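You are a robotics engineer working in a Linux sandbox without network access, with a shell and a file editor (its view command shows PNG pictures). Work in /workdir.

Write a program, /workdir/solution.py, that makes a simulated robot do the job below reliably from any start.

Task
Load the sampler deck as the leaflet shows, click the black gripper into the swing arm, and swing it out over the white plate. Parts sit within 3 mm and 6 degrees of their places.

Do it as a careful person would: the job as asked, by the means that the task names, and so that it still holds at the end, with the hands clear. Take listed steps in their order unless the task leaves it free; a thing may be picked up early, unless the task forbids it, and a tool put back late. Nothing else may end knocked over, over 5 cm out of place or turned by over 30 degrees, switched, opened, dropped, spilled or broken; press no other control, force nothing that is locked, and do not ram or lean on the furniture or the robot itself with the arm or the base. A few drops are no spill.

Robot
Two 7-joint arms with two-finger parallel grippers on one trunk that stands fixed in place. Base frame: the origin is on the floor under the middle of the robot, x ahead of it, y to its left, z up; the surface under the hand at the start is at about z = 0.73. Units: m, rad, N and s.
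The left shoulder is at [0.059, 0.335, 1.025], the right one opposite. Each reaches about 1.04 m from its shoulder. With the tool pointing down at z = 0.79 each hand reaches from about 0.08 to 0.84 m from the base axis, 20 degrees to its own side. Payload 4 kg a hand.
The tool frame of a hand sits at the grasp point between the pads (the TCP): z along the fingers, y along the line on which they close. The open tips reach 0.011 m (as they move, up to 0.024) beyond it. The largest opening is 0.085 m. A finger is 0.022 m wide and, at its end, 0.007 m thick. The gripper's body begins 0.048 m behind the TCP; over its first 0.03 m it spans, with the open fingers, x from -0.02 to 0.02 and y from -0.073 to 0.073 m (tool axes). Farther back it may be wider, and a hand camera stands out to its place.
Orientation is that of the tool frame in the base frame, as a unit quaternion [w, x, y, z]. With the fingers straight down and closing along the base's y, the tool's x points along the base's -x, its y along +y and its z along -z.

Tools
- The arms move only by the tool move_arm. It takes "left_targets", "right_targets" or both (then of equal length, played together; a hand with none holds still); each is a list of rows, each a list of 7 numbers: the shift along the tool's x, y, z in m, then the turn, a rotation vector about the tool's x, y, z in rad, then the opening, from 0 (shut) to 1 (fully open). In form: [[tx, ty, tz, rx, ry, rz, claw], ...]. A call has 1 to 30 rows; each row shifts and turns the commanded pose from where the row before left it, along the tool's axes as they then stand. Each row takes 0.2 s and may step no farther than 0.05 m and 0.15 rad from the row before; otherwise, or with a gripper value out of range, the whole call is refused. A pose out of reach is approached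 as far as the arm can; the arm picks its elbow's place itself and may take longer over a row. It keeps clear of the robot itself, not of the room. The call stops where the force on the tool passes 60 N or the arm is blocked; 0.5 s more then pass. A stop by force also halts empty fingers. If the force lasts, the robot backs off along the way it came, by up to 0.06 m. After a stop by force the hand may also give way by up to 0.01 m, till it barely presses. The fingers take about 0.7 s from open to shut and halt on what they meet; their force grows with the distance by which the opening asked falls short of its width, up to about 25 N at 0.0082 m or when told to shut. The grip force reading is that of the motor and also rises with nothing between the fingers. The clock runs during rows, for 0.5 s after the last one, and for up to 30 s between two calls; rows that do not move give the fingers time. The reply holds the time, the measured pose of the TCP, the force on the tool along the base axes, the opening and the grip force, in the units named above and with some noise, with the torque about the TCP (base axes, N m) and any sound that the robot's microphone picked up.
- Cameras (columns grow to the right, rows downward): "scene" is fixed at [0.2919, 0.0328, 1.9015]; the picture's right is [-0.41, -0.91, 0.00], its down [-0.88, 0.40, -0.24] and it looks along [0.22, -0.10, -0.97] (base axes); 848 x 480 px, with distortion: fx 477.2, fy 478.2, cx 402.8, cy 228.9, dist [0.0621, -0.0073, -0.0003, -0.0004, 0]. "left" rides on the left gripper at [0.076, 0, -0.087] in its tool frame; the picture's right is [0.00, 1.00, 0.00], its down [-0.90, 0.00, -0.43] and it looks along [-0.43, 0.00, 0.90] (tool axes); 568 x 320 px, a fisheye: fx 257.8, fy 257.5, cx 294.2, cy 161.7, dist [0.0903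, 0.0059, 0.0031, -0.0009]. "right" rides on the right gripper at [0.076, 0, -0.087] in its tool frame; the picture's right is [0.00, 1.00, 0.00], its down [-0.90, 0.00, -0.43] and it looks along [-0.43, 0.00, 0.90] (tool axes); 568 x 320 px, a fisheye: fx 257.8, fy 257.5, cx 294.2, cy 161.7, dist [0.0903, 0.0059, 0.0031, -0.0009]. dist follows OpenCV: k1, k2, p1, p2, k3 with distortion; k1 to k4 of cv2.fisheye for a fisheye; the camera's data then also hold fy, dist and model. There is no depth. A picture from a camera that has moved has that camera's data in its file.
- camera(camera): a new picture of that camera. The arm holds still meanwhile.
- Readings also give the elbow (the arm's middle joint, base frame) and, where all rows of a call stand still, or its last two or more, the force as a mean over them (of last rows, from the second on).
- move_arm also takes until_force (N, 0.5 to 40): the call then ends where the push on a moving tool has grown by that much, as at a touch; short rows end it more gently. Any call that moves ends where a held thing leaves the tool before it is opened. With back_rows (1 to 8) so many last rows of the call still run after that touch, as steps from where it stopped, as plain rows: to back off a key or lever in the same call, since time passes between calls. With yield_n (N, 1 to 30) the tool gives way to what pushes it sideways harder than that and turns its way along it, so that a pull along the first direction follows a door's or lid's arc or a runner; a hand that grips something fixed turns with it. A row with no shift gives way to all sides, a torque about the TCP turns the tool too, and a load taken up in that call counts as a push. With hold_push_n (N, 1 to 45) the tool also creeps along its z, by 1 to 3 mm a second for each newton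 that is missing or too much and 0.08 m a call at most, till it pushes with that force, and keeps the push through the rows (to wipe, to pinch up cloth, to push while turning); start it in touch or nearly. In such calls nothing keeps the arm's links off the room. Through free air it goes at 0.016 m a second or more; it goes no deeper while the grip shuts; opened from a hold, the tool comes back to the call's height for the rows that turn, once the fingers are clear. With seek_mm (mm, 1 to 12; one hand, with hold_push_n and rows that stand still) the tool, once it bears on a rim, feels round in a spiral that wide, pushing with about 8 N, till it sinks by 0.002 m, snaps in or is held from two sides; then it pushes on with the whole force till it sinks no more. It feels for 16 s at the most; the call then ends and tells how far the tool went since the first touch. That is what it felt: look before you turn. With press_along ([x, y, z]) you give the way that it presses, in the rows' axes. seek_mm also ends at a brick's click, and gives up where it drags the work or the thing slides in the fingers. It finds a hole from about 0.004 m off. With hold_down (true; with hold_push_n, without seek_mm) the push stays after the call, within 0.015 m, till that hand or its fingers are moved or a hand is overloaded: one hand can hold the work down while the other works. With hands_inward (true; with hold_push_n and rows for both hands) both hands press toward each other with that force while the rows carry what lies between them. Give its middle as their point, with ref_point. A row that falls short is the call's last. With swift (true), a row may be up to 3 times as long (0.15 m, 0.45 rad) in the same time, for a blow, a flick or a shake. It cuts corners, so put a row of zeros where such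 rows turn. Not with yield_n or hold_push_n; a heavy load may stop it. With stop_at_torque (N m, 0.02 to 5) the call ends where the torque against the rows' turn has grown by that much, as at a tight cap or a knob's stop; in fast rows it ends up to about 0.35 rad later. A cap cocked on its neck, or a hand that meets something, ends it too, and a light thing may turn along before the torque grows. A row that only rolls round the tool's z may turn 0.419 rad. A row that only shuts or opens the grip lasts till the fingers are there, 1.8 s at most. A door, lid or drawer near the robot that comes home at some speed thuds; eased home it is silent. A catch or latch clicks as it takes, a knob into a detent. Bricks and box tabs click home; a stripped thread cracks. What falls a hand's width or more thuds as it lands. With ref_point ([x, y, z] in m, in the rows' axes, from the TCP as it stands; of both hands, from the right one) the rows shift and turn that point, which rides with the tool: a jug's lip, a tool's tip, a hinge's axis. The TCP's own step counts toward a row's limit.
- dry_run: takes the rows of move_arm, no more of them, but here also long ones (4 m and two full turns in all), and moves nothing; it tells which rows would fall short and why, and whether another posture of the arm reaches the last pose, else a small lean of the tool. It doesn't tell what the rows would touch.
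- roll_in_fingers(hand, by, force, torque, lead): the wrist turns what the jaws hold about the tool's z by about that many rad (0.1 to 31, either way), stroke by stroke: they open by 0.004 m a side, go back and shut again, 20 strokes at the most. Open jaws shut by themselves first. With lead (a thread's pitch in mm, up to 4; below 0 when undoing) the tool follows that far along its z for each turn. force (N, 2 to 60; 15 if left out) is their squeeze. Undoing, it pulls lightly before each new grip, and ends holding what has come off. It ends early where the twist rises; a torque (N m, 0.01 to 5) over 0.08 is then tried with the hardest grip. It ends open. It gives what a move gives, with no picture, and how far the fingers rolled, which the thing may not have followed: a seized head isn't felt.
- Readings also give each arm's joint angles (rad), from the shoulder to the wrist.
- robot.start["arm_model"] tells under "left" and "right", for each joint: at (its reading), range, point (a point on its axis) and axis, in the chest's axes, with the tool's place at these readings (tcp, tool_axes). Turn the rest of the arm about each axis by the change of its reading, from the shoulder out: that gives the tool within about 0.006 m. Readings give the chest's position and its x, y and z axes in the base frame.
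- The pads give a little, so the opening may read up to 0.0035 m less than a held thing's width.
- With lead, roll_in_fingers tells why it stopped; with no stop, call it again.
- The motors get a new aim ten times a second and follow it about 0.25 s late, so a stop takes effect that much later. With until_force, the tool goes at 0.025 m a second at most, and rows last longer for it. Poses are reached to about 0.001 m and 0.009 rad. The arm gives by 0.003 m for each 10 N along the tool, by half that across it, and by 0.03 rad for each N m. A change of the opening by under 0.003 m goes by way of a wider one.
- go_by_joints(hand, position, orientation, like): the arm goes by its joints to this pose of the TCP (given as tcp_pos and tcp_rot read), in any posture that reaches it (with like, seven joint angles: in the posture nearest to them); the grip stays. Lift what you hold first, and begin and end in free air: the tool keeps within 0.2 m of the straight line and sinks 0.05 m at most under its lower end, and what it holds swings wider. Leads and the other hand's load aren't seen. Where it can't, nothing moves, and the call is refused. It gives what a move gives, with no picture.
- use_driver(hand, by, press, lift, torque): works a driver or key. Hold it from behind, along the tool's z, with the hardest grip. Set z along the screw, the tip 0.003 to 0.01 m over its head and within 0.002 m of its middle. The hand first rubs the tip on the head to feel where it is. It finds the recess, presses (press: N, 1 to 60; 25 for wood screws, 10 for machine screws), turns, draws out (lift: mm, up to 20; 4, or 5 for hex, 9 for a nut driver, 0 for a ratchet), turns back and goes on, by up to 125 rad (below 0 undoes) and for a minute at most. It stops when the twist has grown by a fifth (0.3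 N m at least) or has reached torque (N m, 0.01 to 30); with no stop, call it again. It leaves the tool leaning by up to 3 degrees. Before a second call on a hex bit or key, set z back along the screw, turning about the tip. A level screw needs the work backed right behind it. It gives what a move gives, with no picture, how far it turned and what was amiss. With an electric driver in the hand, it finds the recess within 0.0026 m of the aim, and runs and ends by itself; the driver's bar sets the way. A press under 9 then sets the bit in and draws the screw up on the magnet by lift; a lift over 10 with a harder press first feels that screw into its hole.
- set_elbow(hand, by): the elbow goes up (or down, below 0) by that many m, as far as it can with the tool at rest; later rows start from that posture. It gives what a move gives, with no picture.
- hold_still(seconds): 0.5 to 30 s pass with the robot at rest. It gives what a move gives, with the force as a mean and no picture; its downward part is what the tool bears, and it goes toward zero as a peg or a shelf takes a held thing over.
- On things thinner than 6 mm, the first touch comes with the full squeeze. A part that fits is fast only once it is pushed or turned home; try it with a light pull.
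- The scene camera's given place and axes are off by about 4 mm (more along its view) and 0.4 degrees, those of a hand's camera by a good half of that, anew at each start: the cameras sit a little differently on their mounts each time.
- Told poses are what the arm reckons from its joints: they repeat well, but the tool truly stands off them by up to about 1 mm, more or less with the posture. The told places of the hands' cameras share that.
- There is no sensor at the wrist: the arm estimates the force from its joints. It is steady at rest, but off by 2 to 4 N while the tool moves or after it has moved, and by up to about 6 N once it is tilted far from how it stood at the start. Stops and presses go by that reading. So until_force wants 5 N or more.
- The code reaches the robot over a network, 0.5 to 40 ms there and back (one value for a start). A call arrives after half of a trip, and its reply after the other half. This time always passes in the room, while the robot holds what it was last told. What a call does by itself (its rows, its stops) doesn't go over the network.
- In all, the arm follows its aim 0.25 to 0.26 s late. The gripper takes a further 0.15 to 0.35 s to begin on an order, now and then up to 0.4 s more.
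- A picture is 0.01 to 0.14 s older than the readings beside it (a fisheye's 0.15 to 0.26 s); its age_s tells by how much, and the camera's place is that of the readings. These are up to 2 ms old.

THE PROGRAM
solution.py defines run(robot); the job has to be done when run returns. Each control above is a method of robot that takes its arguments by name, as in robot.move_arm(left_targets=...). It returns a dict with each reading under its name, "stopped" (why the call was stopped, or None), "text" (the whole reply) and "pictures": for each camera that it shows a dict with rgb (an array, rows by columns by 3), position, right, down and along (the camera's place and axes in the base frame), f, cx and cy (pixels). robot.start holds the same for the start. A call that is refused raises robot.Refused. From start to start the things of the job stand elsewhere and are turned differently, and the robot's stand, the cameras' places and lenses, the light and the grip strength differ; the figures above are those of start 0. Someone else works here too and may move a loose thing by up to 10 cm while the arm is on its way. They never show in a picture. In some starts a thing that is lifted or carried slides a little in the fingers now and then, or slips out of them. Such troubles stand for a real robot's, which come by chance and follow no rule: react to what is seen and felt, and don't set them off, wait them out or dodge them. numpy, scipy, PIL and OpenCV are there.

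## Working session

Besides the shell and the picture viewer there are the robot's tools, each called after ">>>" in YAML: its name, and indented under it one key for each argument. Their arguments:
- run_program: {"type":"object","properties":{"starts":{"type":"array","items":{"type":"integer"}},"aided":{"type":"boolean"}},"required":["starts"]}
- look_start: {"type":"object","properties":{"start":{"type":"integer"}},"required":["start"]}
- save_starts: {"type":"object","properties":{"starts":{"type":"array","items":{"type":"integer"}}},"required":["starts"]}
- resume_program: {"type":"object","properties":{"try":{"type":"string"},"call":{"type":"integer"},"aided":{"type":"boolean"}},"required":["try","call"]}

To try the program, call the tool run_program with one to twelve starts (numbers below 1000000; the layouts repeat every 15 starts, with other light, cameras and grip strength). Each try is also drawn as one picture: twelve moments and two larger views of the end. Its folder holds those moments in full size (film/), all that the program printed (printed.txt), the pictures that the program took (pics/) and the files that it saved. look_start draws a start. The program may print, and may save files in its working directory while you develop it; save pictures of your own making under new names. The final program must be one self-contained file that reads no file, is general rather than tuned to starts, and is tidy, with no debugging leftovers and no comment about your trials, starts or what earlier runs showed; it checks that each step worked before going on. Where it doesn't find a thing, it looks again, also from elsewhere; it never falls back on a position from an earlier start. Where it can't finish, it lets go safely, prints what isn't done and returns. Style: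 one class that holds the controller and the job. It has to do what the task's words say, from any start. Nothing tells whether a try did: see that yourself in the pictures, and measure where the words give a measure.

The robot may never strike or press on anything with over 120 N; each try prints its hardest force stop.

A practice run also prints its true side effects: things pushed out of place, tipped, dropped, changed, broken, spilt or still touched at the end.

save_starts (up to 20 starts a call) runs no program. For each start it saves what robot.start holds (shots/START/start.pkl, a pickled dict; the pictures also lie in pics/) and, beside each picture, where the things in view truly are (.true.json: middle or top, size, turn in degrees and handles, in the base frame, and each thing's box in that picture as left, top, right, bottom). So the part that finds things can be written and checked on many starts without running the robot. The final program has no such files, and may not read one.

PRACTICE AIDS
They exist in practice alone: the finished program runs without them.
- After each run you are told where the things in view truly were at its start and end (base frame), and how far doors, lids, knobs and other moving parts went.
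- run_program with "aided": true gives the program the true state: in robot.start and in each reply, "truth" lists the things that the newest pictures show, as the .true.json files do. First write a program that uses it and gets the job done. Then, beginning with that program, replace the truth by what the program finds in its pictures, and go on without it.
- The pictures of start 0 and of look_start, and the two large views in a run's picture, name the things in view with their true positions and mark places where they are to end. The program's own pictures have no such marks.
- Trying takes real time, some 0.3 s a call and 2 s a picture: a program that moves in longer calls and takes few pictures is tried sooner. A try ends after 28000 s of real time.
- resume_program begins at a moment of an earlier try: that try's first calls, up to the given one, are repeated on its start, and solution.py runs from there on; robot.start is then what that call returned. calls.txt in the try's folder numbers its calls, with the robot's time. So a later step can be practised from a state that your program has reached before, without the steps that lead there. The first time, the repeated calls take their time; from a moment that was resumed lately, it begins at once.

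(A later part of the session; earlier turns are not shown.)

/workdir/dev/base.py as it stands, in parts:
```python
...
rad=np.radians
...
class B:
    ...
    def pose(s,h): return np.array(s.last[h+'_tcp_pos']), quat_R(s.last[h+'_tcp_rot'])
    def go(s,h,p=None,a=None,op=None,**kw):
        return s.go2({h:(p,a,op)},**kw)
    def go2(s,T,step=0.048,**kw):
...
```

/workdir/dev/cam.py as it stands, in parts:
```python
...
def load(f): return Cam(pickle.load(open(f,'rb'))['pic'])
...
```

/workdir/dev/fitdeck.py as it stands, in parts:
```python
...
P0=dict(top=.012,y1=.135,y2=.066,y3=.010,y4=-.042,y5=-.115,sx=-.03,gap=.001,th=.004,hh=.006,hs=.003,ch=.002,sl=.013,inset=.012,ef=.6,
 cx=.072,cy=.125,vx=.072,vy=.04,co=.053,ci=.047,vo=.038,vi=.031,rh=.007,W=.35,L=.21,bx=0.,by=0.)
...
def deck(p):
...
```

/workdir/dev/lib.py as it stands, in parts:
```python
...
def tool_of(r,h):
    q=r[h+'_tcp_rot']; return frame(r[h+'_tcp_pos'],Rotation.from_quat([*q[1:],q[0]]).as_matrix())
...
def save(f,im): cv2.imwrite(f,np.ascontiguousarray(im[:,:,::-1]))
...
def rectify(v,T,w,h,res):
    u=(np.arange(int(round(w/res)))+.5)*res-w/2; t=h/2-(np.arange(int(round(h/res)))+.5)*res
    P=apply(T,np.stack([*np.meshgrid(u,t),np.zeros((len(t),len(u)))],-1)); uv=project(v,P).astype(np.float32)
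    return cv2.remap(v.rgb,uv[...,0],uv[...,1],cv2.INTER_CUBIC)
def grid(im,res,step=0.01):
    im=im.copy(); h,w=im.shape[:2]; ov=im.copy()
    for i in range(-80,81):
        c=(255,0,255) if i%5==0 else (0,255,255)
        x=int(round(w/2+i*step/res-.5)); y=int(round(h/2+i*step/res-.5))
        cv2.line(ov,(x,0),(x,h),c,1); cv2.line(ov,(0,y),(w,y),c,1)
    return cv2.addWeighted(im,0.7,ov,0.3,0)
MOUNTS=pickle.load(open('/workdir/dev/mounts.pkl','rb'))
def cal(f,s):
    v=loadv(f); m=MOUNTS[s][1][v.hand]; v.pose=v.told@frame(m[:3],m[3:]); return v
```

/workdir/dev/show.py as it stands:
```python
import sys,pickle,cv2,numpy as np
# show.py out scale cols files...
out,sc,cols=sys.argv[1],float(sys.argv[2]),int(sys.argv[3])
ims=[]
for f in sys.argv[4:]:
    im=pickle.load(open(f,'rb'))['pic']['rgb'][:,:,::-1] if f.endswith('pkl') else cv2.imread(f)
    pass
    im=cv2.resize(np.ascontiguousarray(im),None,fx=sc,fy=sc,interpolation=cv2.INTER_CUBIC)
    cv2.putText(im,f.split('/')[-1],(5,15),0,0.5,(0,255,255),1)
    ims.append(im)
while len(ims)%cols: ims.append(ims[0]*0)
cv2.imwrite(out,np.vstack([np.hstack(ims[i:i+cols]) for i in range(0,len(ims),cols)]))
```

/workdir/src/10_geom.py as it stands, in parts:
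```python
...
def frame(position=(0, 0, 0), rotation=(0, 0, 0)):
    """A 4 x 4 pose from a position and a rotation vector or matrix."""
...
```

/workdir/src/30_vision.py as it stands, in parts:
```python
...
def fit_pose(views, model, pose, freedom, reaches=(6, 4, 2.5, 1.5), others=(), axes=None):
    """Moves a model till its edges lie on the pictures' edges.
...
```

```bash
cd /workdir; cat dev/fitdeck.py dev/fitparts.py; ls data/0 runs/004_start0 runs/005_start0 runs
```

```text
from lib import *
P0=dict(top=.012,y1=.135,y2=.066,y3=.010,y4=-.042,y5=-.115,sx=-.03,gap=.001,th=.004,hh=.006,hs=.003,ch=.002,sl=.013,inset=.012,ef=.6,
 cx=.072,cy=.125,vx=.072,vy=.04,co=.053,ci=.047,vo=.038,vi=.031,rh=.007,W=.35,L=.21,bx=0.,by=0.)
SZ=[(.1,.05),(.112,.034),(.1,.028),(.1,.028),(.108,.054)]
def deck(p):
    p=Record(**p); z=p.top; pcs=[prism(rectangle(p.L,p.W,p.bx,p.by),0,z)]
    prof=np.array([(0,0),(p.th,0),(p.th,p.hh),(p.ch,p.hh),(0,p.hs)])
    for (l,w),y in zip(SZ,[p.y1,p.y2,p.y3,p.y4,p.y5]):
        for s in (1,-1):
            for x,yy,yaw,n in [(s*(l/2+p.gap),0,np.pi*(s<0),w*p.ef),(l/2-p.inset,s*(w/2+p.gap),s*np.pi/2,p.sl),(-l/2+p.inset,s*(w/2+p.gap),s*np.pi/2,p.sl)]:
                pcs.append(prism(prof,-n/2,n/2,flat(p.sx+x,y+yy,z,yaw)@frame(rotation=(np.pi/2,0,0)),tone=1,creases=False))
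    for x,y,o,i in [(p.cx,p.cy,p.co,p.ci),(p.vx,p.vy,p.vo,p.vi)]:
        pcs.append(prism(circle(o,x,y),z,z+p.rh,tone=1,creases=False))
    pcs.append(prism(circle(.034,.08,-.115),z,.14,creases=False))
    return shape(*pcs)
def bundle(groups,make,P0,free,pose_free,iters=(5,3,2,1.5,1.5,1.5),mount=True,ps=.003,others=None):
    """groups: list of dict(views,pose). fits params + per-group pose + per (group,hand) mount"""
    P=dict(P0)
    for reach in iters:
        S=make(P); SD=[]
        for k in free:
            for e in (1e-5,-1e-5):
                Sk=make({**P,k:P[k]+e})
                if len(Sk.edges)==len(S.edges): break
            SD.append((Sk.edges[:,:3]-S.edges[:,:3])/e)
        H=np.eye(len(free))/ps**2*0.01; g=np.zeros(len(free)); back=[]; allr=[]
        for G in groups:
            G.setdefault('m',{'left':np.zeros(6),'right':np.zeros(6)})
            JA=[];JB=[];E=[];W=[]
            for v in G['views']:
                if mount: m=G['m'][v.hand]; v.pose=v.told@frame(m[:3],m[3:])
                M=match_edges(v,S,G['pose'],reach)
                if not M: continue
                e=edge_errors(M,G['pose']); pts=M.points; A=[]
                for d in SD:
                    M.points=pts+1e-5*d[M.index]; A.append((edge_errors(M,G['pose'])-e)/1e-5)
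                M.points=pts; Bm=np.zeros((len(e),18))
                for i in pose_free:
                    d=np.eye(6)[i]*1e-5; Bm[:,i]=(edge_errors(M,G['pose']@frame(d[:3],d[3:]))-e)/1e-5
                if mount:
                    for i in range(6):
                        d=np.eye(6)[i]*1e-5; Bm[:,6+6*(v.hand=='right')+i]=(edge_errors(M,G['pose'],v.pose@frame(d[:3],d[3:]))-e)/1e-5
                JA.append(np.array(A).reshape(len(free),len(e)).T);JB.append(Bm);E.append(e);W.append(M.weight/(1+(e/(.6*reach))**2)**2); allr.append(e[M.weight>.5])
            A,Bm,e,w=map(np.concatenate,(JA,JB,E,W))
            pr=np.r_[np.ones(6),[1/.0025**2]*3,[1/.004**2]*3,[1/.0025**2]*3,[1/.004**2]*3]; x0=np.r_[np.zeros(6),G['m']['left'],G['m']['right']]
            BB=np.linalg.inv(Bm.T@(Bm*w[:,None])+np.diag(pr)); BA=Bm.T@(A*w[:,None]); Be=Bm.T@(w*e)+pr*x0
            H+=A.T@(A*w[:,None])-BA.T@BB@BA; g+=A.T@(w*e)-BA.T@BB@Be; back.append((BB,BA,Be))
        dp=-np.linalg.solve(H,g) if free else np.zeros(0)
        for k,d in zip(free,dp): P[k]+=d
        for G,(BB,BA,Be) in zip(groups,back):
            d=-BB@(Be+BA@dp); G['pose']=G['pose']@frame(d[:3],d[3:6]); G['m']['left']+=d[6:12]; G['m']['right']+=d[12:]
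        r=np.concatenate(allr)
    print('rms',np.sqrt(np.mean(np.minimum(r**2,1))).round(3),len(r),{k:round(float(P[k])*1000,1) for k in free})
    return P
def group(s,names):
    V=[loadv(f'/workdir/data/{s}/{n}.pkl') for n in names]
    T={}
    for v in V: T.update(v.truth)
    return dict(s=s,views=V,pose=flat(*(np.array(T['swing arm']['pivot'][:2])+[-.08,.115]),TABLE),truth=T)
if __name__=='__main__':
    N=[f'C{h}{i}' for h in 'lr' for i in range(4)]+['L4','R1','L5','R0','R4','L1']
    G=[group(s,N) for s in range(15)]
    for h in ('left','right'): pass
    P=bundle(G,deck,P0,[],[0,1],(6,4,3))
    free=[k for k in P0 if k not in('bx','by','ci','vi','ch','hs')]
    P=bundle(G,deck,P,free,[0,1],(3,2,2,1.5,1.5))
    for g in G: print(g['s'],g['pose'][:3,3],g['m']['left']*1000,g['m']['right']*1000)
    pickle.dump({g['s']:(g['pose'],g['m']) for g in G},open('/workdir/dev/mounts.pkl','wb'))
    g=G[0]; v=loadv('/workdir/runs/004_start0/d2.pkl'); m=g['m']['right']; v.pose=v.told@frame(m[:3],m[3:])
    save('/workdir/v/a.png',overlay(v,[(deck(P),g['pose'])],3,mask=True))
from fitdeck import *
def holes(nx,ny,px,py,d,z,tone=1,c=12): return [mark(circle(d,(i-(nx-1)/2)*px,(j-(ny-1)/2)*py,c),z,tone=tone) for i in range(nx) for j in range(ny)]
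def W(f): return lambda p: shape(*f(Record(**p)))
M={
'tip rack':(W(lambda p:[prism(rectangle(p.L,p.W),0,p.h),prism(rectangle(p.l,p.w),p.h,p.h2),*holes(9,4,p.px,p.py,p.d,p.H,c=8)]),dict(L=.1,W=.05,h=.04,l=.096,w=.046,h2=.043,px=.0105,py=.0105,d=.0045,H=.055),['t0','d2','d0']),
'tube block':(W(lambda p:[prism(rectangle(p.L,p.W),p.z0,p.H),*holes(4,1,p.px,0,p.d,p.H,c=16)]),dict(L=.112,W=.034,H=.03,z0=.002,px=.026,d=.017),['b0','g1','g2','g3','g6']),
'orange trough':(W(lambda p:[prism(rectangle(p.L,p.W),p.z0,p.H),mark(rectangle(p.l,p.w),p.H,tone=1)]),dict(L=.1,W=.028,H=.042,z0=.001,l=.095,w=.023),['t1','t0','d0']),
'blue trough':(W(lambda p:[prism(rectangle(p.L,p.W),p.z0,p.H),mark(rectangle(p.l,p.w),p.H,tone=1)]),dict(L=.1,W=.028,H=.042,z0=.001,l=.095,w=.023),['t2','t0','t1']),
'assay plate':(W(lambda p:[prism(rectangle(p.L,p.W),p.z0,p.H),*holes(8,4,p.px,p.py,p.d,p.H,c=8)]),dict(L=.108,W=.054,H=.018,z0=.001,px=.0125,py=.012,d=.0075),['p0','r0','g1','d1']),
'plate cover':(W(lambda p:[prism(rectangle(p.L,p.W),0,p.h),prism(rectangle(p.l,p.w),p.h,p.H)]),dict(L=.113,W=.059,H=.022,h=.007,l=.03,w=.008),['c0','c1','s0','s1','s3','v0','g3','g4','g5']),
'dye vial':(W(lambda p:[prism(circle(p.D),0,p.h,creases=False),prism(circle(p.d),p.h2,p.H)]),dict(D=.028,h=.043,d=.021,h2=.049,H=.062),['v0','s0','s1','s3','r0','c1']),
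'waste cup':(W(lambda p:[prism(circle(p.D),0,p.H),mark(circle(p.d),p.H,tone=1)]),dict(D=.044,H=.055,d=.038),['v0','s2','s3','c1']),
'green cryo tube':(W(lambda p:[prism(circle(p.D),0,p.h,creases=False),prism(circle(p.d),p.h,p.H)]),dict(D=.015,h=.054,d=.018,H=.065),['t1','t0','t2','d0']),
'plate gripper':(W(lambda p:[prism(rectangle(p.bx,p.by),p.z0,p.H),prism(rectangle(p.tl-.016,p.tw,(p.tl+.016)/2),p.t0,p.t1),prism(rectangle(p.pw,p.pw,p.pc),p.p0,p.t0),
   prism(rectangle(p.jw,p.jl),p.j0,p.j1),mark(circle(p.sd,p.sx,0,8),p.H,tone=-1),mark(circle(p.sd,-p.sx,0,8),p.H,tone=-1)]),
   dict(bx=.032,by=.032,z0=.03,H=.104,tl=.048,tw=.022,t0=.082,t1=.088,pw=.011,pc=.036,p0=.066,jw=.02,jl=.07,j0=.024,j1=.03,sd=.007,sx=.009),['g0','g1','g2','g3','g4','g5','g6','r0']),
'swing arm':(W(lambda p:[prism(circle(p.D),.012,p.h0,creases=False),prism(circle(p.D2),p.h0,p.h1),prism(rectangle(.044,p.bw,.039),p.b0,p.b1,creases=False),prism(rectangle(p.sl,p.sw,p.sx),p.s0,p.s1),mark(rectangle(p.hl,p.hw,p.hx),p.s1,tone=1)]),
   dict(D=.034,D2=.036,h0=.103,h1=.131,bw=.02,b0=.109,b1=.128,sl=.025,sw=.025,sx=.073,s0=.105,s1=.128,hl=.013,hw=.013,hx=.073),['s0','s1','s2','s3','g3','g4']),
'dock':(W(lambda p:[prism(rectangle(p.a,p.a2),0,.004),prism(rectangle(p.b,p.b),.004,p.s0),prism(rectangle(p.sl,p.sl),p.s0,p.s1),mark(rectangle(p.hl,p.hl),p.s1,tone=1)]),
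   dict(a=.04,a2=.04,b=.018,s0=.07,s1=.095,sl=.025,hl=.013),['r0','g2','g3','g5','g6','d1']),
}
NAMES=[f'{h}{i}' for h in 'LR' for i in range(6)]+[f'C{h}{i}' for h in 'lr' for i in range(4)]
def truepose(n,T,s):
    D=MOUNTS[s][0]
    if n=='swing arm': return D@flat(.08,-.115,0,-np.pi/2)
    if n=='dock': return D@flat(-.07,-.222)
    t=T[n]; a=np.radians(t['yaw'])
    if n=='plate gripper': return flat(*t['centre'][:2],TABLE,a)@flat(-.016,0)
    return flat(*t['centre'][:2],TABLE,a+np.pi/2)
def allviews(s):
    V=[cal(f'/workdir/data/{s}/{n}.pkl',s) for n in NAMES]; T={}
    for v in V: T.update(v.truth)
    return V,T
if __name__=='__main__':
    D={s:allviews(s) for s in range(15)}; ims=[]
    for n in (sys.argv[1:] or M):
        make,P,close=M[n]; G=[]
        for s in range(15):
            V,T=D[s]; pose=truepose(n,T,s)
            V=[v for v in V if np.linalg.norm(v.pose[:3,3]-pose[:3,3])<.42]
            if s==0: C=[cal(f'/workdir/runs/004_start0/{c}.pkl',0) for c in close]; V=V+C*4
            V=[v for v in V if match_edges(v,make(P),pose,2)]
            if V: G.append(dict(views=V,pose=pose,p0=pose,s=s))
        print(n,end=' ')
        P=bundle(G,make,P,list(P),[0,1]+([] if 'cryo' in n or n in('dye vial','waste cup') else [5]),(3,2.5,2,1.5,1.5),mount=False)
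        d=np.array([(inverse(g['p0'])@g['pose'])[:2,3] for g in G]); print('   pose off',d.mean(0)*1000,d.std(0)*1000)
        ims+=[overlay(v,[(make(P),G[0]['pose'])],size=300) for v in C[:2]]
    save('/workdir/v/a.png',tile(ims,6))
data/0:
Cl0.pkl
Cl1.pkl
Cl2.pkl
Cl3.pkl
Cr0.pkl
Cr1.pkl
Cr2.pkl
Cr3.pkl
L0.pkl
L1.pkl
L2.pkl
L3.pkl
L4.pkl
L5.pkl
R0.pkl
R1.pkl
R2.pkl
R3.pkl
R4.pkl
R5.pkl
calls.txt
film
film.png
leaf.pkl
pics
printed.txt
solution.py

runs:
002_start1
003_start0
004_start0
005_start0
006_start0
006_start10
007_start1
007_start2
007_start3
007_start4
007_start5
007_start6
007_start7
008_start10
008_start11
008_start12
008_start13
008_start14
008_start8
008_start9

runs/004_start0:
b0.pkl
c0.pkl
c1.pkl
calls.txt
d0.pkl
d1.pkl
d2.pkl
film
film.png
g0.pkl
g1.pkl
g2.pkl
g3.pkl
g4.pkl
g5.pkl
g6.pkl
p0.pkl
pics
printed.txt
r0.pkl
s0.pkl
s1.pkl
s2.pkl
s3.pkl
solution.py
t0.pkl
t1.pkl
t2.pkl
t3.pkl
v0.pkl

runs/005_start0:
calls.txt
f3.pkl
f4.pkl
film
film.png
h0.pkl
h1.pkl
h2.pkl
h3.pkl
h4.pkl
pics
printed.txt
solution.py
w0.pkl
w1.pkl
```

```bash
cd /workdir; python dev/show.py v/a.png 1.4 2 data/0/leaf.pkl runs/004_start0/d0.pkl runs/004_start0/g1.pkl runs/004_start0/s0.pkl runs/004_start0/g3.pkl runs/004_start0/t0.pkl
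```

```text
(no output)
```

View /workdir/v/a.png

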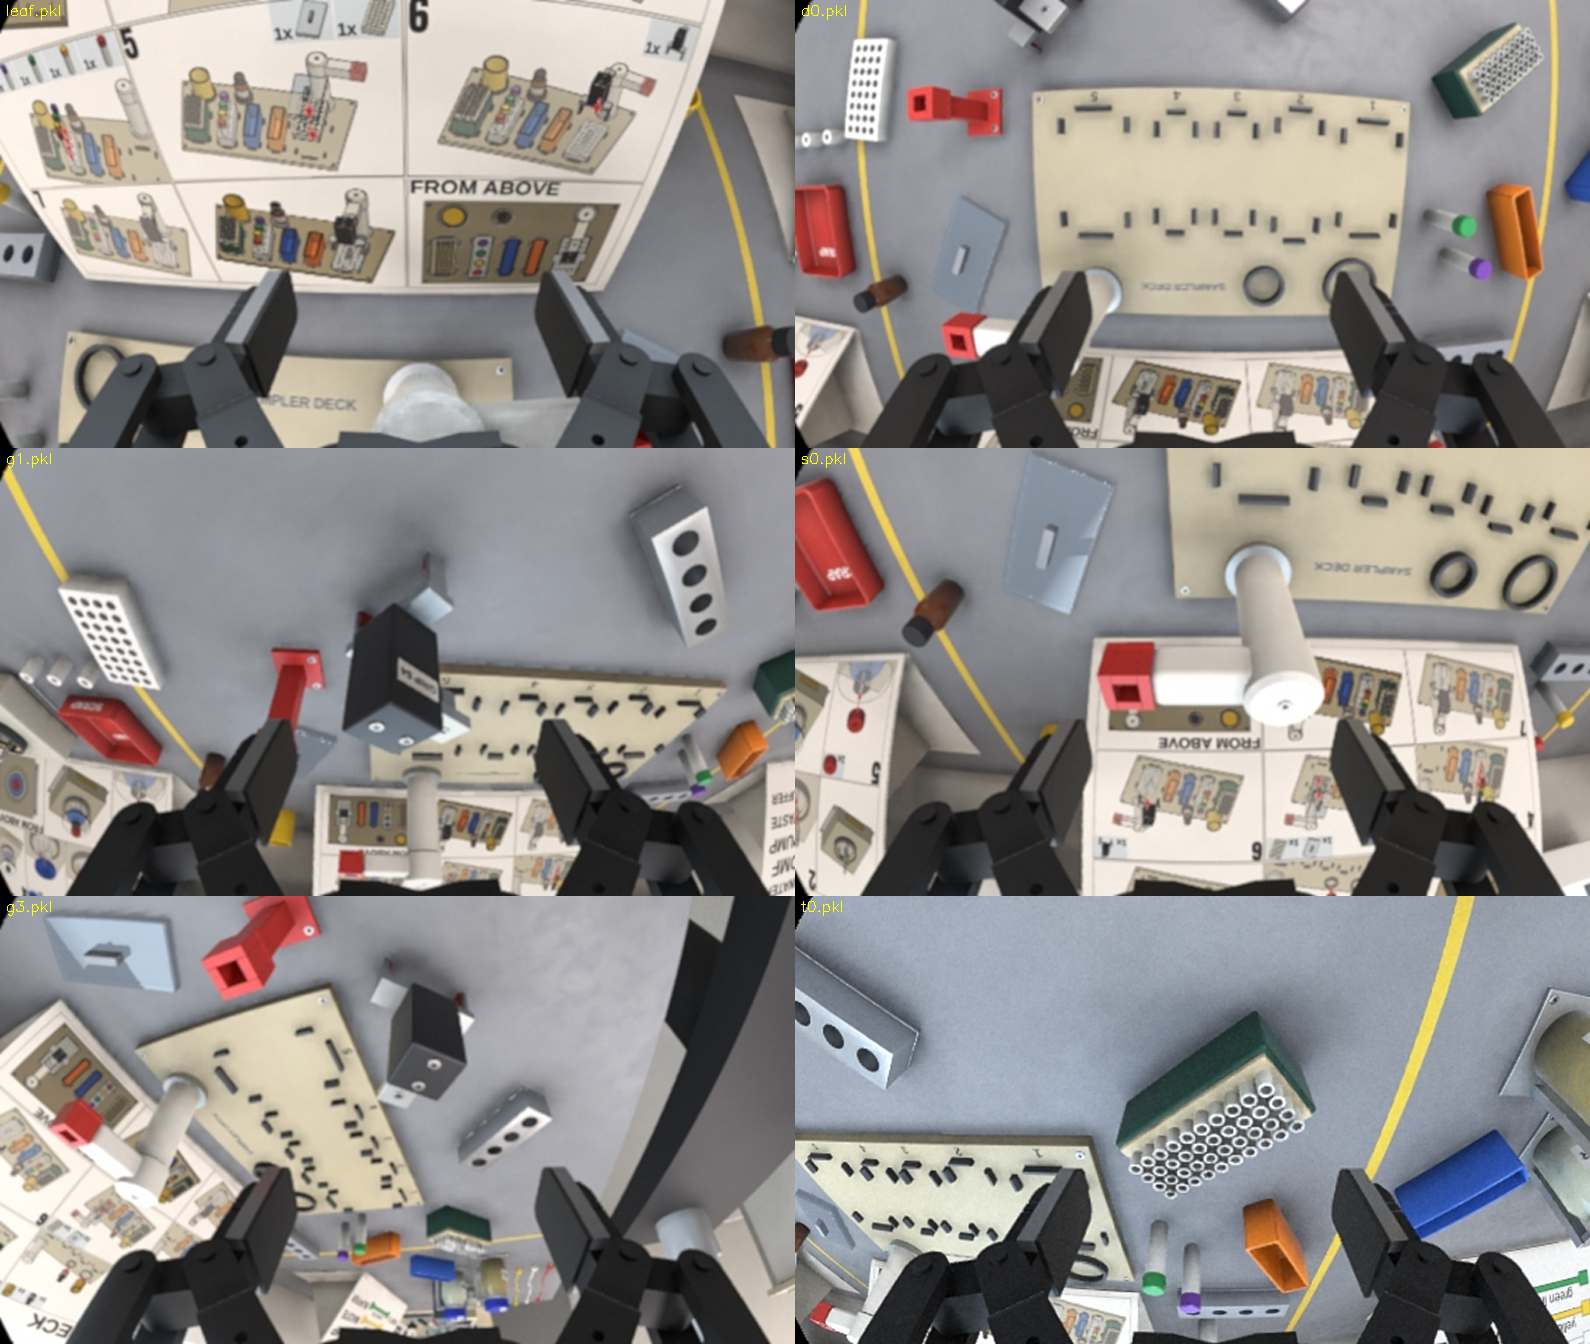

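View /workdir/start0/pics/000_scene.png

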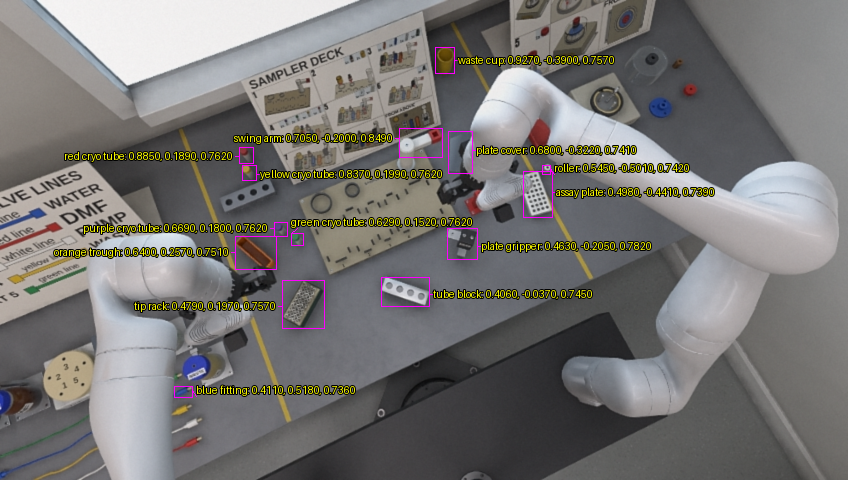

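```bash
cd /workdir; python dev/show.py v/a.png 1.3 2 runs/005_start0/h[0-4].pkl runs/005_start0/w0.pkl; sed -n '/^def run/,$p' runs/005_start0/solution.py; python - <<'E'
import pickle,json
d=pickle.load(open('shots/0/start.pkl','rb'))
print(d.keys()); print(json.dumps(d['arm_model']['right'])[:1500])
E
```

```text
def run(robot):
    b=B(robot); pi=np.pi
    import os
    print(os.getcwd(), os.path.exists('/workdir/dev/base.py'), os.cpu_count())
    b.go2({'left':([0.45,0.30,1.05],[pi/2,0,0],None),'right':([0.45,-0.1,1.0],[-pi,0,0],None)})
    b.go('left',[0.45,0.18,1.02],[pi/2,0,-rad(75)])
    b.pic('left','h0')
    b.go('right',None,[-pi/2,0,0]); 
    b.go('left',[0.45,0.22,1.02]); b.pic('left','h1')
    b.go('left',[0.45,0.14,1.0]); b.go('right',None,[-1.5*pi,0,0]);b.pic('left','h2')
    b.go('right',op=0.3); b.go('right'); b.go('right'); b.pic('left','h3'); b.pic('right','f3')
    b.go('right',op=0.); b.go('right');b.pic('left','h4'); b.pic('right','f4')
    b.go('left',[0.4,0.45,1.05],[pi/2,0,0])
    b.go('right',[0.36,-0.30,0.9],[-pi,0,0])
    for d in ([0,0,0],[0.0005,0,0],[0.0005,0,0],[0.0005,0,0],[0,0.001,0],[0,-0.001,0],[0,0,-0.05],[0,0,-0.05],[0,0,-0.02]):
        b.go('right',b.aim['right'][0]+d)
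    r=b.go('right',[0.36,-0.30,0.745],until_force=6,step=0.004); print(r['text'])
    b.go('right'); b.go('right',b.aim['right'][0]+[0,0,0.01]); b.go('right')
    b.go('right',[0.36,-0.30,0.745],until_force=6,step=0.002)
    b.go('right',[0.36,-0.30,0.9])
    t=time.time(); r=robot.dry_run(right_targets=[[0.6,0,0,0,0,0,1]]); print(r,time.time()-t)
    r=robot.dry_run(right_targets=[[0.2,0,0,0,0,0,1],[0,0,0,0,0,1.5,1],[0,0,0,0,0,2.5,1]]); print(r)
    r=robot.dry_run(right_targets=[[0.2,0,0,0,0,0,1]]); print(r)
    b.go('right',[1.0,-0.40,0.95],[-pi,0,0]); print(b.last['text'])
    b.go('right',[0.6,-0.40,0.95])
    b.go('right',[0.7,-0.40,1.0],[-pi,rad(80),0],op=1); b.pic('right','w0')
    b.go('right',[0.75,-0.40,1.15],[-pi,rad(60),0],op=1); b.pic('right','w1')
dict_keys(['stopped', 'text', 'time_s', 'left_tcp_pos', 'left_tcp_rot', 'left_wrist_force', 'left_moment', 'left_opening', 'left_grip_force', 'left_joint angles', 'left_elbow', 'right_tcp_pos', 'right_tcp_rot', 'right_wrist_force', 'right_moment', 'right_opening', 'right_grip_force', 'right_joint angles', 'right_elbow', 'chest position', 'chest axes', 'pictures', 'arm_model'])
{"at": [-0.33388, 0.51801, -0.97512, 1.39522, 0.42586, 1.44827, 2.51223], "range": [[-3.05433, 3.05433], [-2.19911, 2.19911], [-3.05433, 3.05433], [0.03491, 2.53073], [-3.05433, 3.05433], [-2.04204, 2.04204], [-3.05433, 3.05433]], "point": [[0.06, -0.33, -0.1284], [0.0582, -0.3351, 0.0], [0.1546, -0.3752, 0.1828], [0.2499, -0.4045, 0.3682], [0.4139, -0.2778, 0.3454], [0.4988, -0.2158, 0.3325], [0.4988, -0.2156, 0.165]], "axis": [[0.0, 0.0, 1.0], [0.3278, 0.9448, 0.0], [-0.4679, 0.1623, -0.8688], [-0.4955, 0.7658, 0.4099], [-0.8023, -0.5843, 0.1218], [-0.5887, 0.8083, -0.0001], [-0.0003, -0.0002, 1.0]], "slides": [false, false, false, false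, false, false, false], "tcp": [0.4988, -0.2156, 0.023], "tool_axes": [[-1.0, -0.0001, -0.0003], [-0.0001, 1.0, 0.0002], [0.0003, 0.0002, -1.0]]}
```

View /workdir/v/a.png

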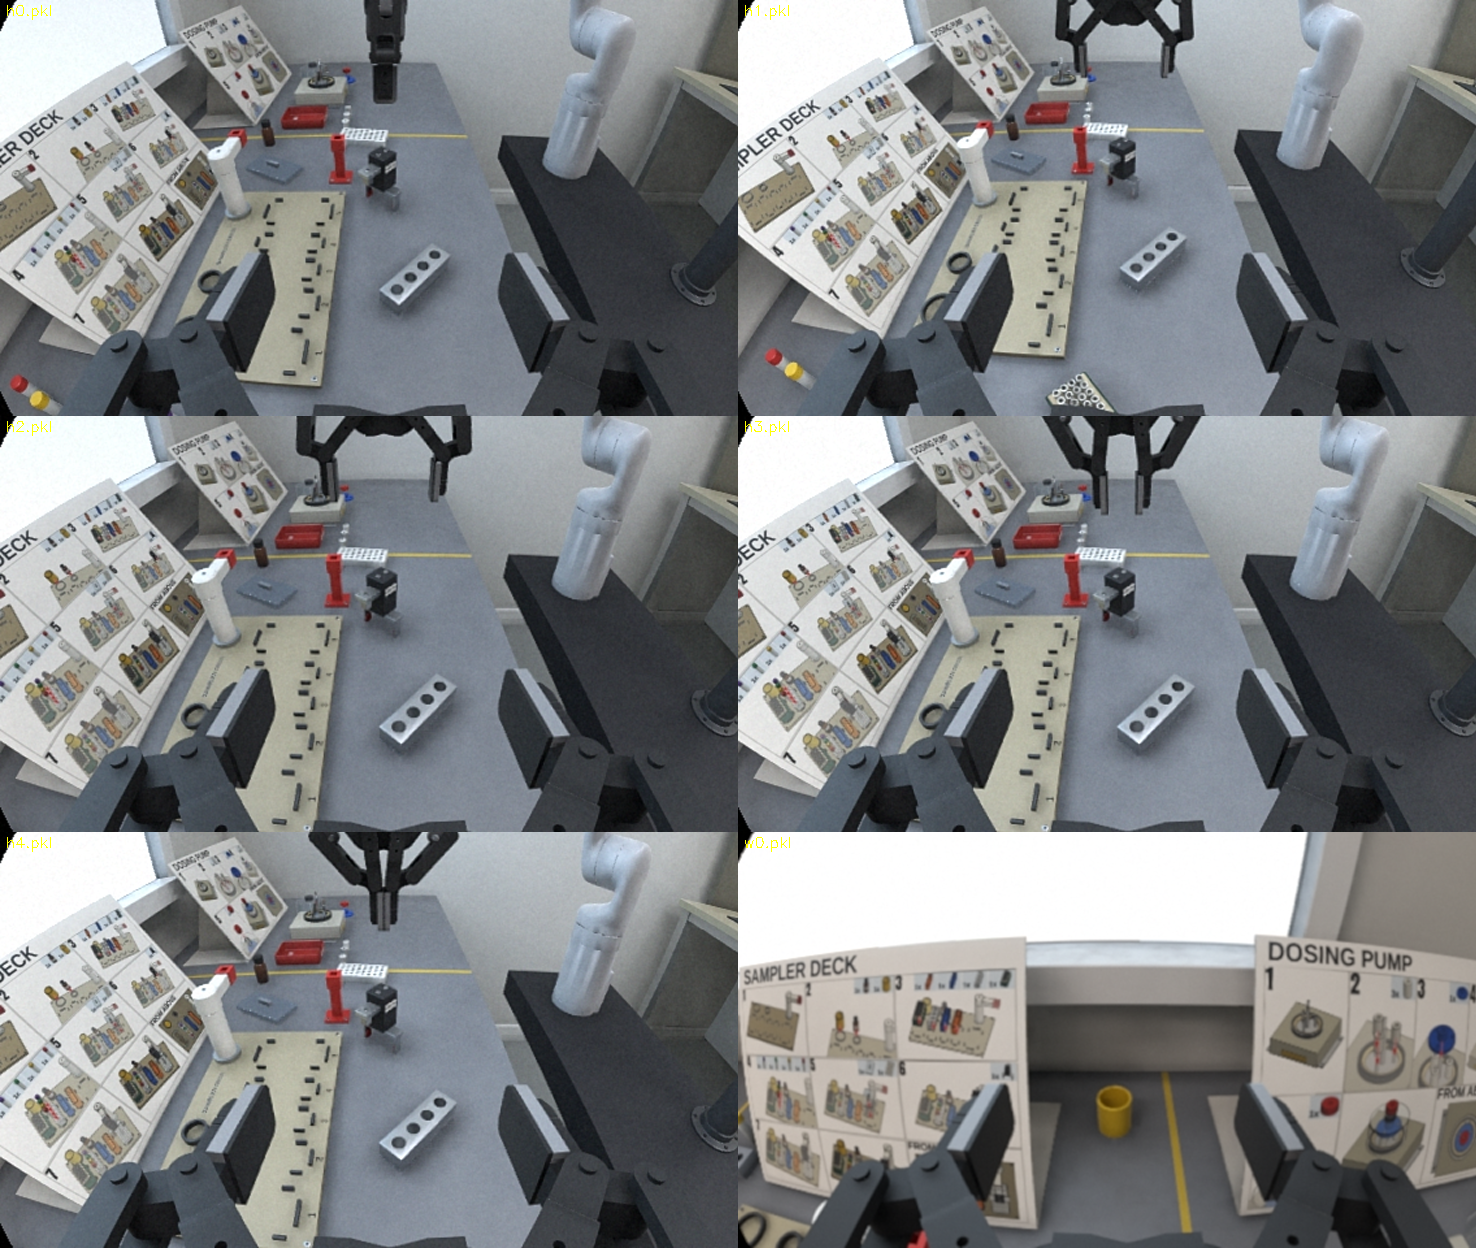

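```bash
cd /workdir; cp dev/base.py solution.py; cat >> solution.py <<'E'
def run(robot):
    b=B(robot); pi=np.pi; b.verbose=False
    def pic(h,n):
        p=b.pic(h,n); d=pickle.load(open(n+'.pkl','rb')); d['last']={k:v for k,v in b.last.items() if k not in('pictures','truth')}; d['aim']=b.aim[h]; pickle.dump(d,open(n+'.pkl','wb'))
    b.go2({'left':([0.42,0.30,1.12],[pi/2,0,0],None),'right':([0.42,-0.1,0.92],[-pi,0,0],None)})
    b.go('left',[0.42,0.14,1.09],[pi/2,0,-rad(70)]); pic('left','h0')
    b.go('right',None,[-1.5*pi,0,0]); pic('left','h1')
    b.go('right',None,[-pi/2,0,0]); pic('left','h2')
    b.go('left',[0.4,0.45,1.05],[pi/2,0,0])
    b.go('right',[0.5,-0.1,0.95],[-pi,0,0])
    k=0
    for p,a in [([.58,-.03,.86],[-pi,0,0]),([.62,-.03,.86],[-pi/2,0,0]),([.62,-.08,.85],[0,0,0]),([.62,-.03,.86],[-pi/2,.3,0]),([.60,-.03,.84],[-pi,.5,0])]:
        b.go('right',p,a); pic('right',f'm{k}a'); pic('right',f'm{k}b'); b.last=robot.hold_still(seconds=1.5); pic('right',f'm{k}c')
        for j,d in enumerate([(.001,0,0),(0,.001,0),(0,0,-.02),(-.002,.001,0)]):
            b.go('right',b.aim['right'][0]+d); pic('right',f'm{k}{"defg"[j]}')
        b.go('right',b.aim['right'][0]+[0,0,.05])
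        k+=1
E
```

```text
(no output)
```

>>> run_program:
  starts: [0]
  aided: true

```text
start 0: the program ran to its end; ended at 65 s after 79 calls; force stops 0; side effects: none; picture: runs/009_start0/film.png
truly, at the start (base frame, m): tip rack middle [0.479, 0.197, 0.757], turned 39.0 degrees; tube block middle [0.406, -0.037, 0.745], turned -43.0 degrees; blue trough middle [0.559, 0.398, 0.751], turned -135.0 degrees; orange trough middle [0.64, 0.257, 0.751], turned -64.0 degrees; assay plate middle [0.498, -0.441, 0.739], turned -98.0 degrees; plate cover middle [0.68, -0.322, 0.741], turned -118.0 degrees; dye vial middle [0.72, -0.433, 0.761], turned 23.0 degrees; waste cup middle [0.927, -0.39, 0.757], turned 35.0 degrees; red cryo tube middle [0.885, 0.189, 0.762], turned 45.0 degrees; yellow cryo tube middle [0.837, 0.199, 0.762], turned 163.0 degrees; green cryo tube middle [0.629, 0.152, 0.762], turned -175.0 degrees; purple cryo tube middle [0.669, 0.18, 0.762], turned 117.0 degrees; plate gripper middle [0.463, -0.205, 0.782], turned 50.0 degrees; swing arm middle [0.705, -0.2, 0.849], turned to 0.0 degrees (shut 0.0, open 90.0); roller middle [0.545, -0.501, 0.742], turned -90.0 degrees; blue fitting middle [0.411, 0.518, 0.736], turned 0.0 degrees
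truly, at the end (base frame, m): tip rack middle [0.479, 0.197, 0.757], turned 39.0 degrees; tube block middle [0.406, -0.037, 0.745], turned -43.0 degrees; blue trough middle [0.559, 0.398, 0.751], turned -135.0 degrees; orange trough middle [0.64, 0.257, 0.751], turned -64.0 degrees; assay plate middle [0.498, -0.441, 0.739], turned -98.0 degrees; plate cover middle [0.68, -0.322, 0.741], turned -118.0 degrees; dye vial middle [0.72, -0.433, 0.761], turned 23.0 degrees; waste cup middle [0.927, -0.39, 0.757], turned 35.0 degrees; red cryo tube middle [0.885, 0.189, 0.762], turned 45.0 degrees; yellow cryo tube middle [0.837, 0.199, 0.762], turned 163.0 degrees; green cryo tube middle [0.629, 0.152, 0.762], turned -175.0 degrees; purple cryo tube middle [0.669, 0.18, 0.762], turned 117.0 degrees; plate gripper middle [0.463, -0.205, 0.782], turned 50.0 degrees; swing arm middle [0.705, -0.2, 0.849], turned to 0.0 degrees (shut 0.0, open 90.0); deck leaflet middle [0.871, -0.099, 0.863], turned -90.0 degrees; blue fitting middle [0.411, 0.518, 0.736], turned 0.0 degrees
truly, parts that move: swing arm turns from 0 (shut) to 90 (open) degrees: 0 at the start, 0 to 0 on the way, 0 at the end
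```

```bash
cd /workdir; python dev/show.py v/a.png 1.0 3 runs/009_start0/h[0-2].pkl runs/009_start0/m[0-2]a.pkl; cd dev; cat > t1.py <<'E'
from fitdeck import *
S=deck({**P0,'co':.0533,'vo':.038,'ef':.58,'cx':.0723,'cy':.1252,'vx':.0726,'vy':.0402})
D=MOUNTS[0][0]
NOM=frame([.0758,0,-.0865],[-0.3485,-0.3485,1.5428])
for k in range(5):
    for c in 'abcdefg':
        f=f'/workdir/runs/009_start0/m{k}{c}.pkl'; v=cal(f,0); d=pickle.load(open(f,'rb'))
        r=fit_pose([v],S,D,[.005]*3+[.02]*3)
        r2=fit_pose([v],S,D,[.005]*2+[0]*4)
        T=tool_of(d['last'],'right'); aim=d['aim']
        cam=D@inverse(r.pose)@v.pose; tv=cam@inverse(v.pose)@v.tool
        f1=lambda x:np.round(x*1000,1)
        print(k,c,'age %.2f'%d['pic']['age_s'],'camtool-aim',f1(v.tool[:3,3]-aim[0]),'tcp-aim',f1(T[:3,3]-aim[0]),'seen-camtool',f1(tv[:3,3]-v.tool[:3,3]),f1(Rotation.from_matrix(tv[:3,:3]@v.tool[:3,:3].T).as_rotvec()),'deck xy',f1(r2.pose[:2,3]-D[:2,3]),'%.2f'%r.agreement)
E
python t1.py
```

```text
0 a age 0.23 camtool-aim [ 0.2 -0.8 -0.2] tcp-aim [ 0.3 -0.5  0.4] seen-camtool [-4.5 -3.7  3.5] [-0.1  9.8  0. ] deck xy [3.6 3.9] 0.74
0 b age 0.24 camtool-aim [ 0.1 -0.8 -0.2] tcp-aim [ 0.3 -0.5  0.4] seen-camtool [-3.8 -3.7  3.3] [-0.4  5.1  2.2] deck xy [2.1 3.9] 0.42
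0 c age 0.25 camtool-aim [ 0.1 -0.5  0. ] tcp-aim [ 0.1 -0.4  0.3] seen-camtool [-0.2 -0.9 -0.1] [ 1.8  3.6 -0.7] deck xy [0.6 0.6] 0.80
0 d age 0.23 camtool-aim [-0.1 -1.1  0.1] tcp-aim [-0.2 -1.   0.3] seen-camtool [-0.2 -0.4  0.1] [2.5 2.8 0.1] deck xy [ 0.5 -0. ] 0.80
0 e age 0.24 camtool-aim [ 0.5 -1.1 -0.3] tcp-aim [ 0.4 -0.9  0.4] seen-camtool [-0.4 -0.9  0.2] [ 2.   3.4 -0.8] deck xy [0.9 0.5] 0.82
0 f age 0.26 camtool-aim [ 0.7 -0.5  0.6] tcp-aim [ 0.7 -0.4  1.1] seen-camtool [-1.  -1.8  1.5] [-0.2  7.5 -1. ] deck xy [2.1 1.9] 0.77
0 g age 0.23 camtool-aim [ 0.2 -0.3  0.2] tcp-aim [ 0.2 -0.3  0.7] seen-camtool [ 0.4 -1.6 -0.4] [ 1.6  3.7 -1.2] deck xy [-0.   1.4] 0.76
1 a age 0.23 camtool-aim [ 0.6 -1.   0.1] tcp-aim [ 0.6 -0.7  0.4] seen-camtool [ 0.  -0.2  0.5] [ -0.7  -4.2 -18.5] deck xy [-0.3  0.9] 0.85
1 b age 0.23 camtool-aim [ 0.6 -1.   0.1] tcp-aim [ 0.6 -0.7  0.4] seen-camtool [ 0.  -0.2  0.5] [ -0.8  -4.3 -18.4] deck xy [-0.3  0.9] 0.85
1 c age 0.25 camtool-aim [ 0.4 -0.9  0.4] tcp-aim [ 0.5 -0.5  0.8] seen-camtool [-0.1 -0.4  0.1] [-0.2 -3.8  1.1] deck xy [-0.4  0.5] 0.84
1 d age 0.26 camtool-aim [ 1.  -0.3  0.3] tcp-aim [0.8 0.1 0.6] seen-camtool [-0.6 -0.7  0.5] [-0.3 -4.3  0.7] deck xy [0.  0.9] 0.84
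1 e age 0.24 camtool-aim [0.2 0.1 0.5] tcp-aim [0.  0.6 0.7] seen-camtool [ 0.5 -2.1 -0.2] [ 0.5 -2.   0.4] deck xy [-0.8  1.9] 0.85
1 f age 0.23 camtool-aim [ 0.9 -1.2  0.8] tcp-aim [ 0.8 -0.8  1.2] seen-camtool [-1.6 -0.3 -1. ] [-2.6  1.3  1.1] deck xy [1.7 0.2] 0.82
1 g age 0.24 camtool-aim [ 0.7 -0.6 -0.1] tcp-aim [ 0.6 -0.1  0.4] seen-camtool [ 0.1 -0.3  0.2] [-0.3 -4.   0.9] deck xy [-0.7  0.4] 0.81
2 a age 0.23 camtool-aim [ 0.8 -0.2  0.6] tcp-aim [0.6 0.1 1.1] seen-camtool [-0.8  0.1 -1. ] [ -0.8  -6.  -21.9] deck xy [-0.1  0.3] 0.84
2 b age 0.24 camtool-aim [ 0.7 -0.2  0.5] tcp-aim [0.6 0.1 1.1] seen-camtool [-0.8  0.1 -1. ] [ -0.7  -6.1 -21.8] deck xy [-0.1  0.3] 0.84
2 c age 0.25 camtool-aim [ 0.5  0.  -0.1] tcp-aim [0.3 0.  0.7] seen-camtool [-0.6 -0.3 -0.1] [ 0.3 -8.  -0.6] deck xy [-0.3  0.2] 0.84
2 d age 0.23 camtool-aim [ 0.4 -0.6  0.6] tcp-aim [-0.1 -0.1  1.3] seen-camtool [-0.3 -0.1 -0.9] [ 0.  -5.  -0.9] deck xy [-0.3  0.1] 0.85
2 e age 0.24 camtool-aim [ 0.9 -0.5  1.1] tcp-aim [ 0.6 -0.1  1.5] seen-camtool [-0.2 -0.6  0.2] [ 0.3 -7.6 -1.7] deck xy [-0.7  0.5] 0.84
2 f age 0.24 camtool-aim [ 0.1 -0.5  0.8] tcp-aim [-0.2 -0.2  1.3] seen-camtool [-0.8 -0.3  1.2] [-1.1 -2.7 -0.8] deck xy [0.4 0.2] 0.81
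2 g age 0.26 camtool-aim [-0.1 -1.   0.9] tcp-aim [-0.2 -0.6  1.4] seen-camtool [-0.2 -0.5 -0.7] [-0.2 -5.7 -1.7] deck xy [-0.4  0.5] 0.81
3 a age 0.25 camtool-aim [ 0.5 -0.8  0.6] tcp-aim [ 0.5 -0.4  1.1] seen-camtool [-0.4 -0.8  0.2] [-9.8  5.5 22.2] deck xy [0.7 2.6] 0.80
3 b age 0.23 camtool-aim [ 0.5 -0.7  0.6] tcp-aim [ 0.5 -0.4  1.1] seen-camtool [-0.8  0.   0.2] [-4.9  3.  11.7] deck xy [1.  0.9] 0.80
3 c age 0.23 camtool-aim [ 0.5 -0.5  0.6] tcp-aim [0.6 0.  1.1] seen-camtool [-0.1 -0.5  0.2] [ 0.2 -4.8  0.6] deck xy [-0.6  0.6] 0.80
3 d age 0.25 camtool-aim [ 0.4 -0.9  0.8] tcp-aim [ 0.2 -0.5  1.3] seen-camtool [-0.9 -0.1  0. ] [ 0.1 -5.1  0.8] deck xy [0.2 0.1] 0.80
3 e age 0.24 camtool-aim [-0.3 -0.8  0.7] tcp-aim [-0.1 -0.3  1.1] seen-camtool [ 0.2 -0.3  0.2] [ 0.7 -4.1  0.6] deck xy [-0.8  0.3] 0.80
3 f age 0.25 camtool-aim [ 0.5 -0.2  0.8] tcp-aim [0.3 0.3 1.4] seen-camtool [-0.8 -1.4  1.7] [ 0.9 -3.5  1.1] deck xy [0.1 1.8] 0.77
3 g age 0.26 camtool-aim [ 0.2 -0.   0.1] tcp-aim [0.4 0.2 0.8] seen-camtool [ 0.3 -1.1 -0.3] [ 1.2 -5.1  0.4] deck xy [-0.9  0.9] 0.76
4 a age 0.25 camtool-aim [ 0.1 -0.6 -0.2] tcp-aim [ 0.3 -0.3  0.4] seen-camtool [ 0.6 -0.8  0.5] [-9.3  6.8 20.7] deck xy [0.  1.3] 0.80
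4 b age 0.23 camtool-aim [ 0.2 -0.5 -0.1] tcp-aim [ 0.3 -0.3  0.4] seen-camtool [ 1.  -0.7  0.3] [-3.6  3.5  9.8] deck xy [-0.5  0.9] 0.79
4 c age 0.24 camtool-aim [ 0.3 -0.1  0.3] tcp-aim [0.3 0.2 0.7] seen-camtool [ 0.  -0.8 -0.1] [ 1.4 -0.5 -0.8] deck xy [-0.   0.6] 0.80
4 d age 0.26 camtool-aim [ 0.1 -0.7  0.5] tcp-aim [ 0.6 -0.5  0.9] seen-camtool [-0.1 -0.4 -0.1] [ 2.  -1.8  0.1] deck xy [-0.1  0.1] 0.80
4 e age 0.23 camtool-aim [ 0.5 -0.6  0.1] tcp-aim [ 0.8 -0.4  0.7] seen-camtool [ 0.4 -0.8  0.3] [ 2.4 -1.8 -0.2] deck xy [-0.6  0.5] 0.80
4 f age 0.25 camtool-aim [-0.1 -0.5  0.3] tcp-aim [ 0.4 -0.3  0.9] seen-camtool [ 0.2 -1.3  2.6] [-0.4  3.7  0. ] deck xy [-0.1  1.2] 0.77
4 g age 0.26 camtool-aim [-0.  -0.9  0.3] tcp-aim [ 0.3 -0.7  0.9] seen-camtool [ 0.6 -1.1 -0.5] [ 1.9  0.4 -0.4] deck xy [-0.5  0.9] 0.77
```

View /workdir/v/a.png

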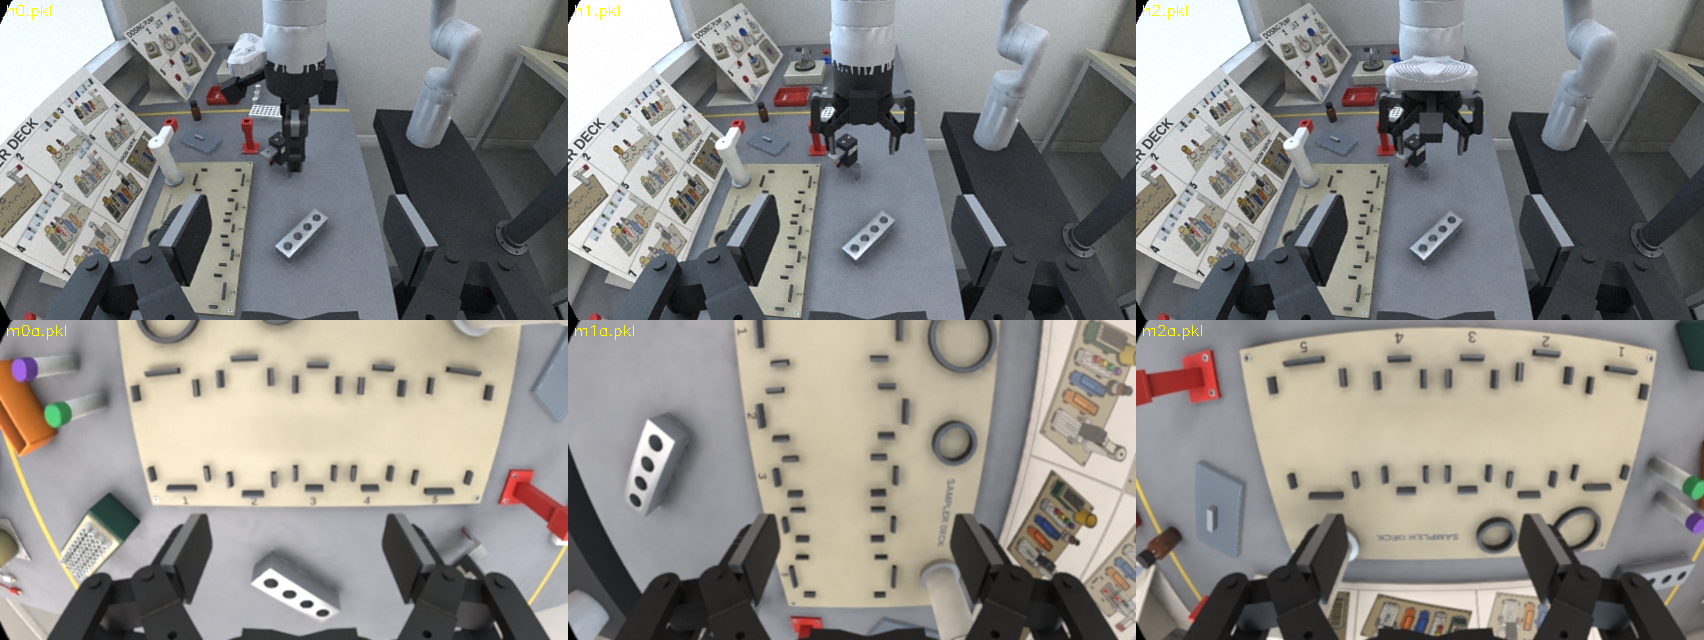

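```bash
cd /workdir/dev; cat > t2.py <<'E'
from lib import *
ims=[]
for n,ax in (('h0','x'),('h2','y')):
    f=f'/workdir/runs/009_start0/{n}.pkl'; v=cal(f,0); d=pickle.load(open(f,'rb')); T=tool_of(d['last'],'right')
    R=np.array([[1,0,0],[0,0,1],[0,-1,0.]]) if ax=='x' else np.array([[0,0,-1],[1,0,0],[0,-1,0.]])
    P=T@frame((0 if ax=='x' else .075,0,-.1),R)
    ims.append(grid(rectify(v,P,.26,.26,.0004),.0004))
save('/workdir/v/a.png',np.hstack(ims))
E
python t2.py
```

```text
(no output)
```

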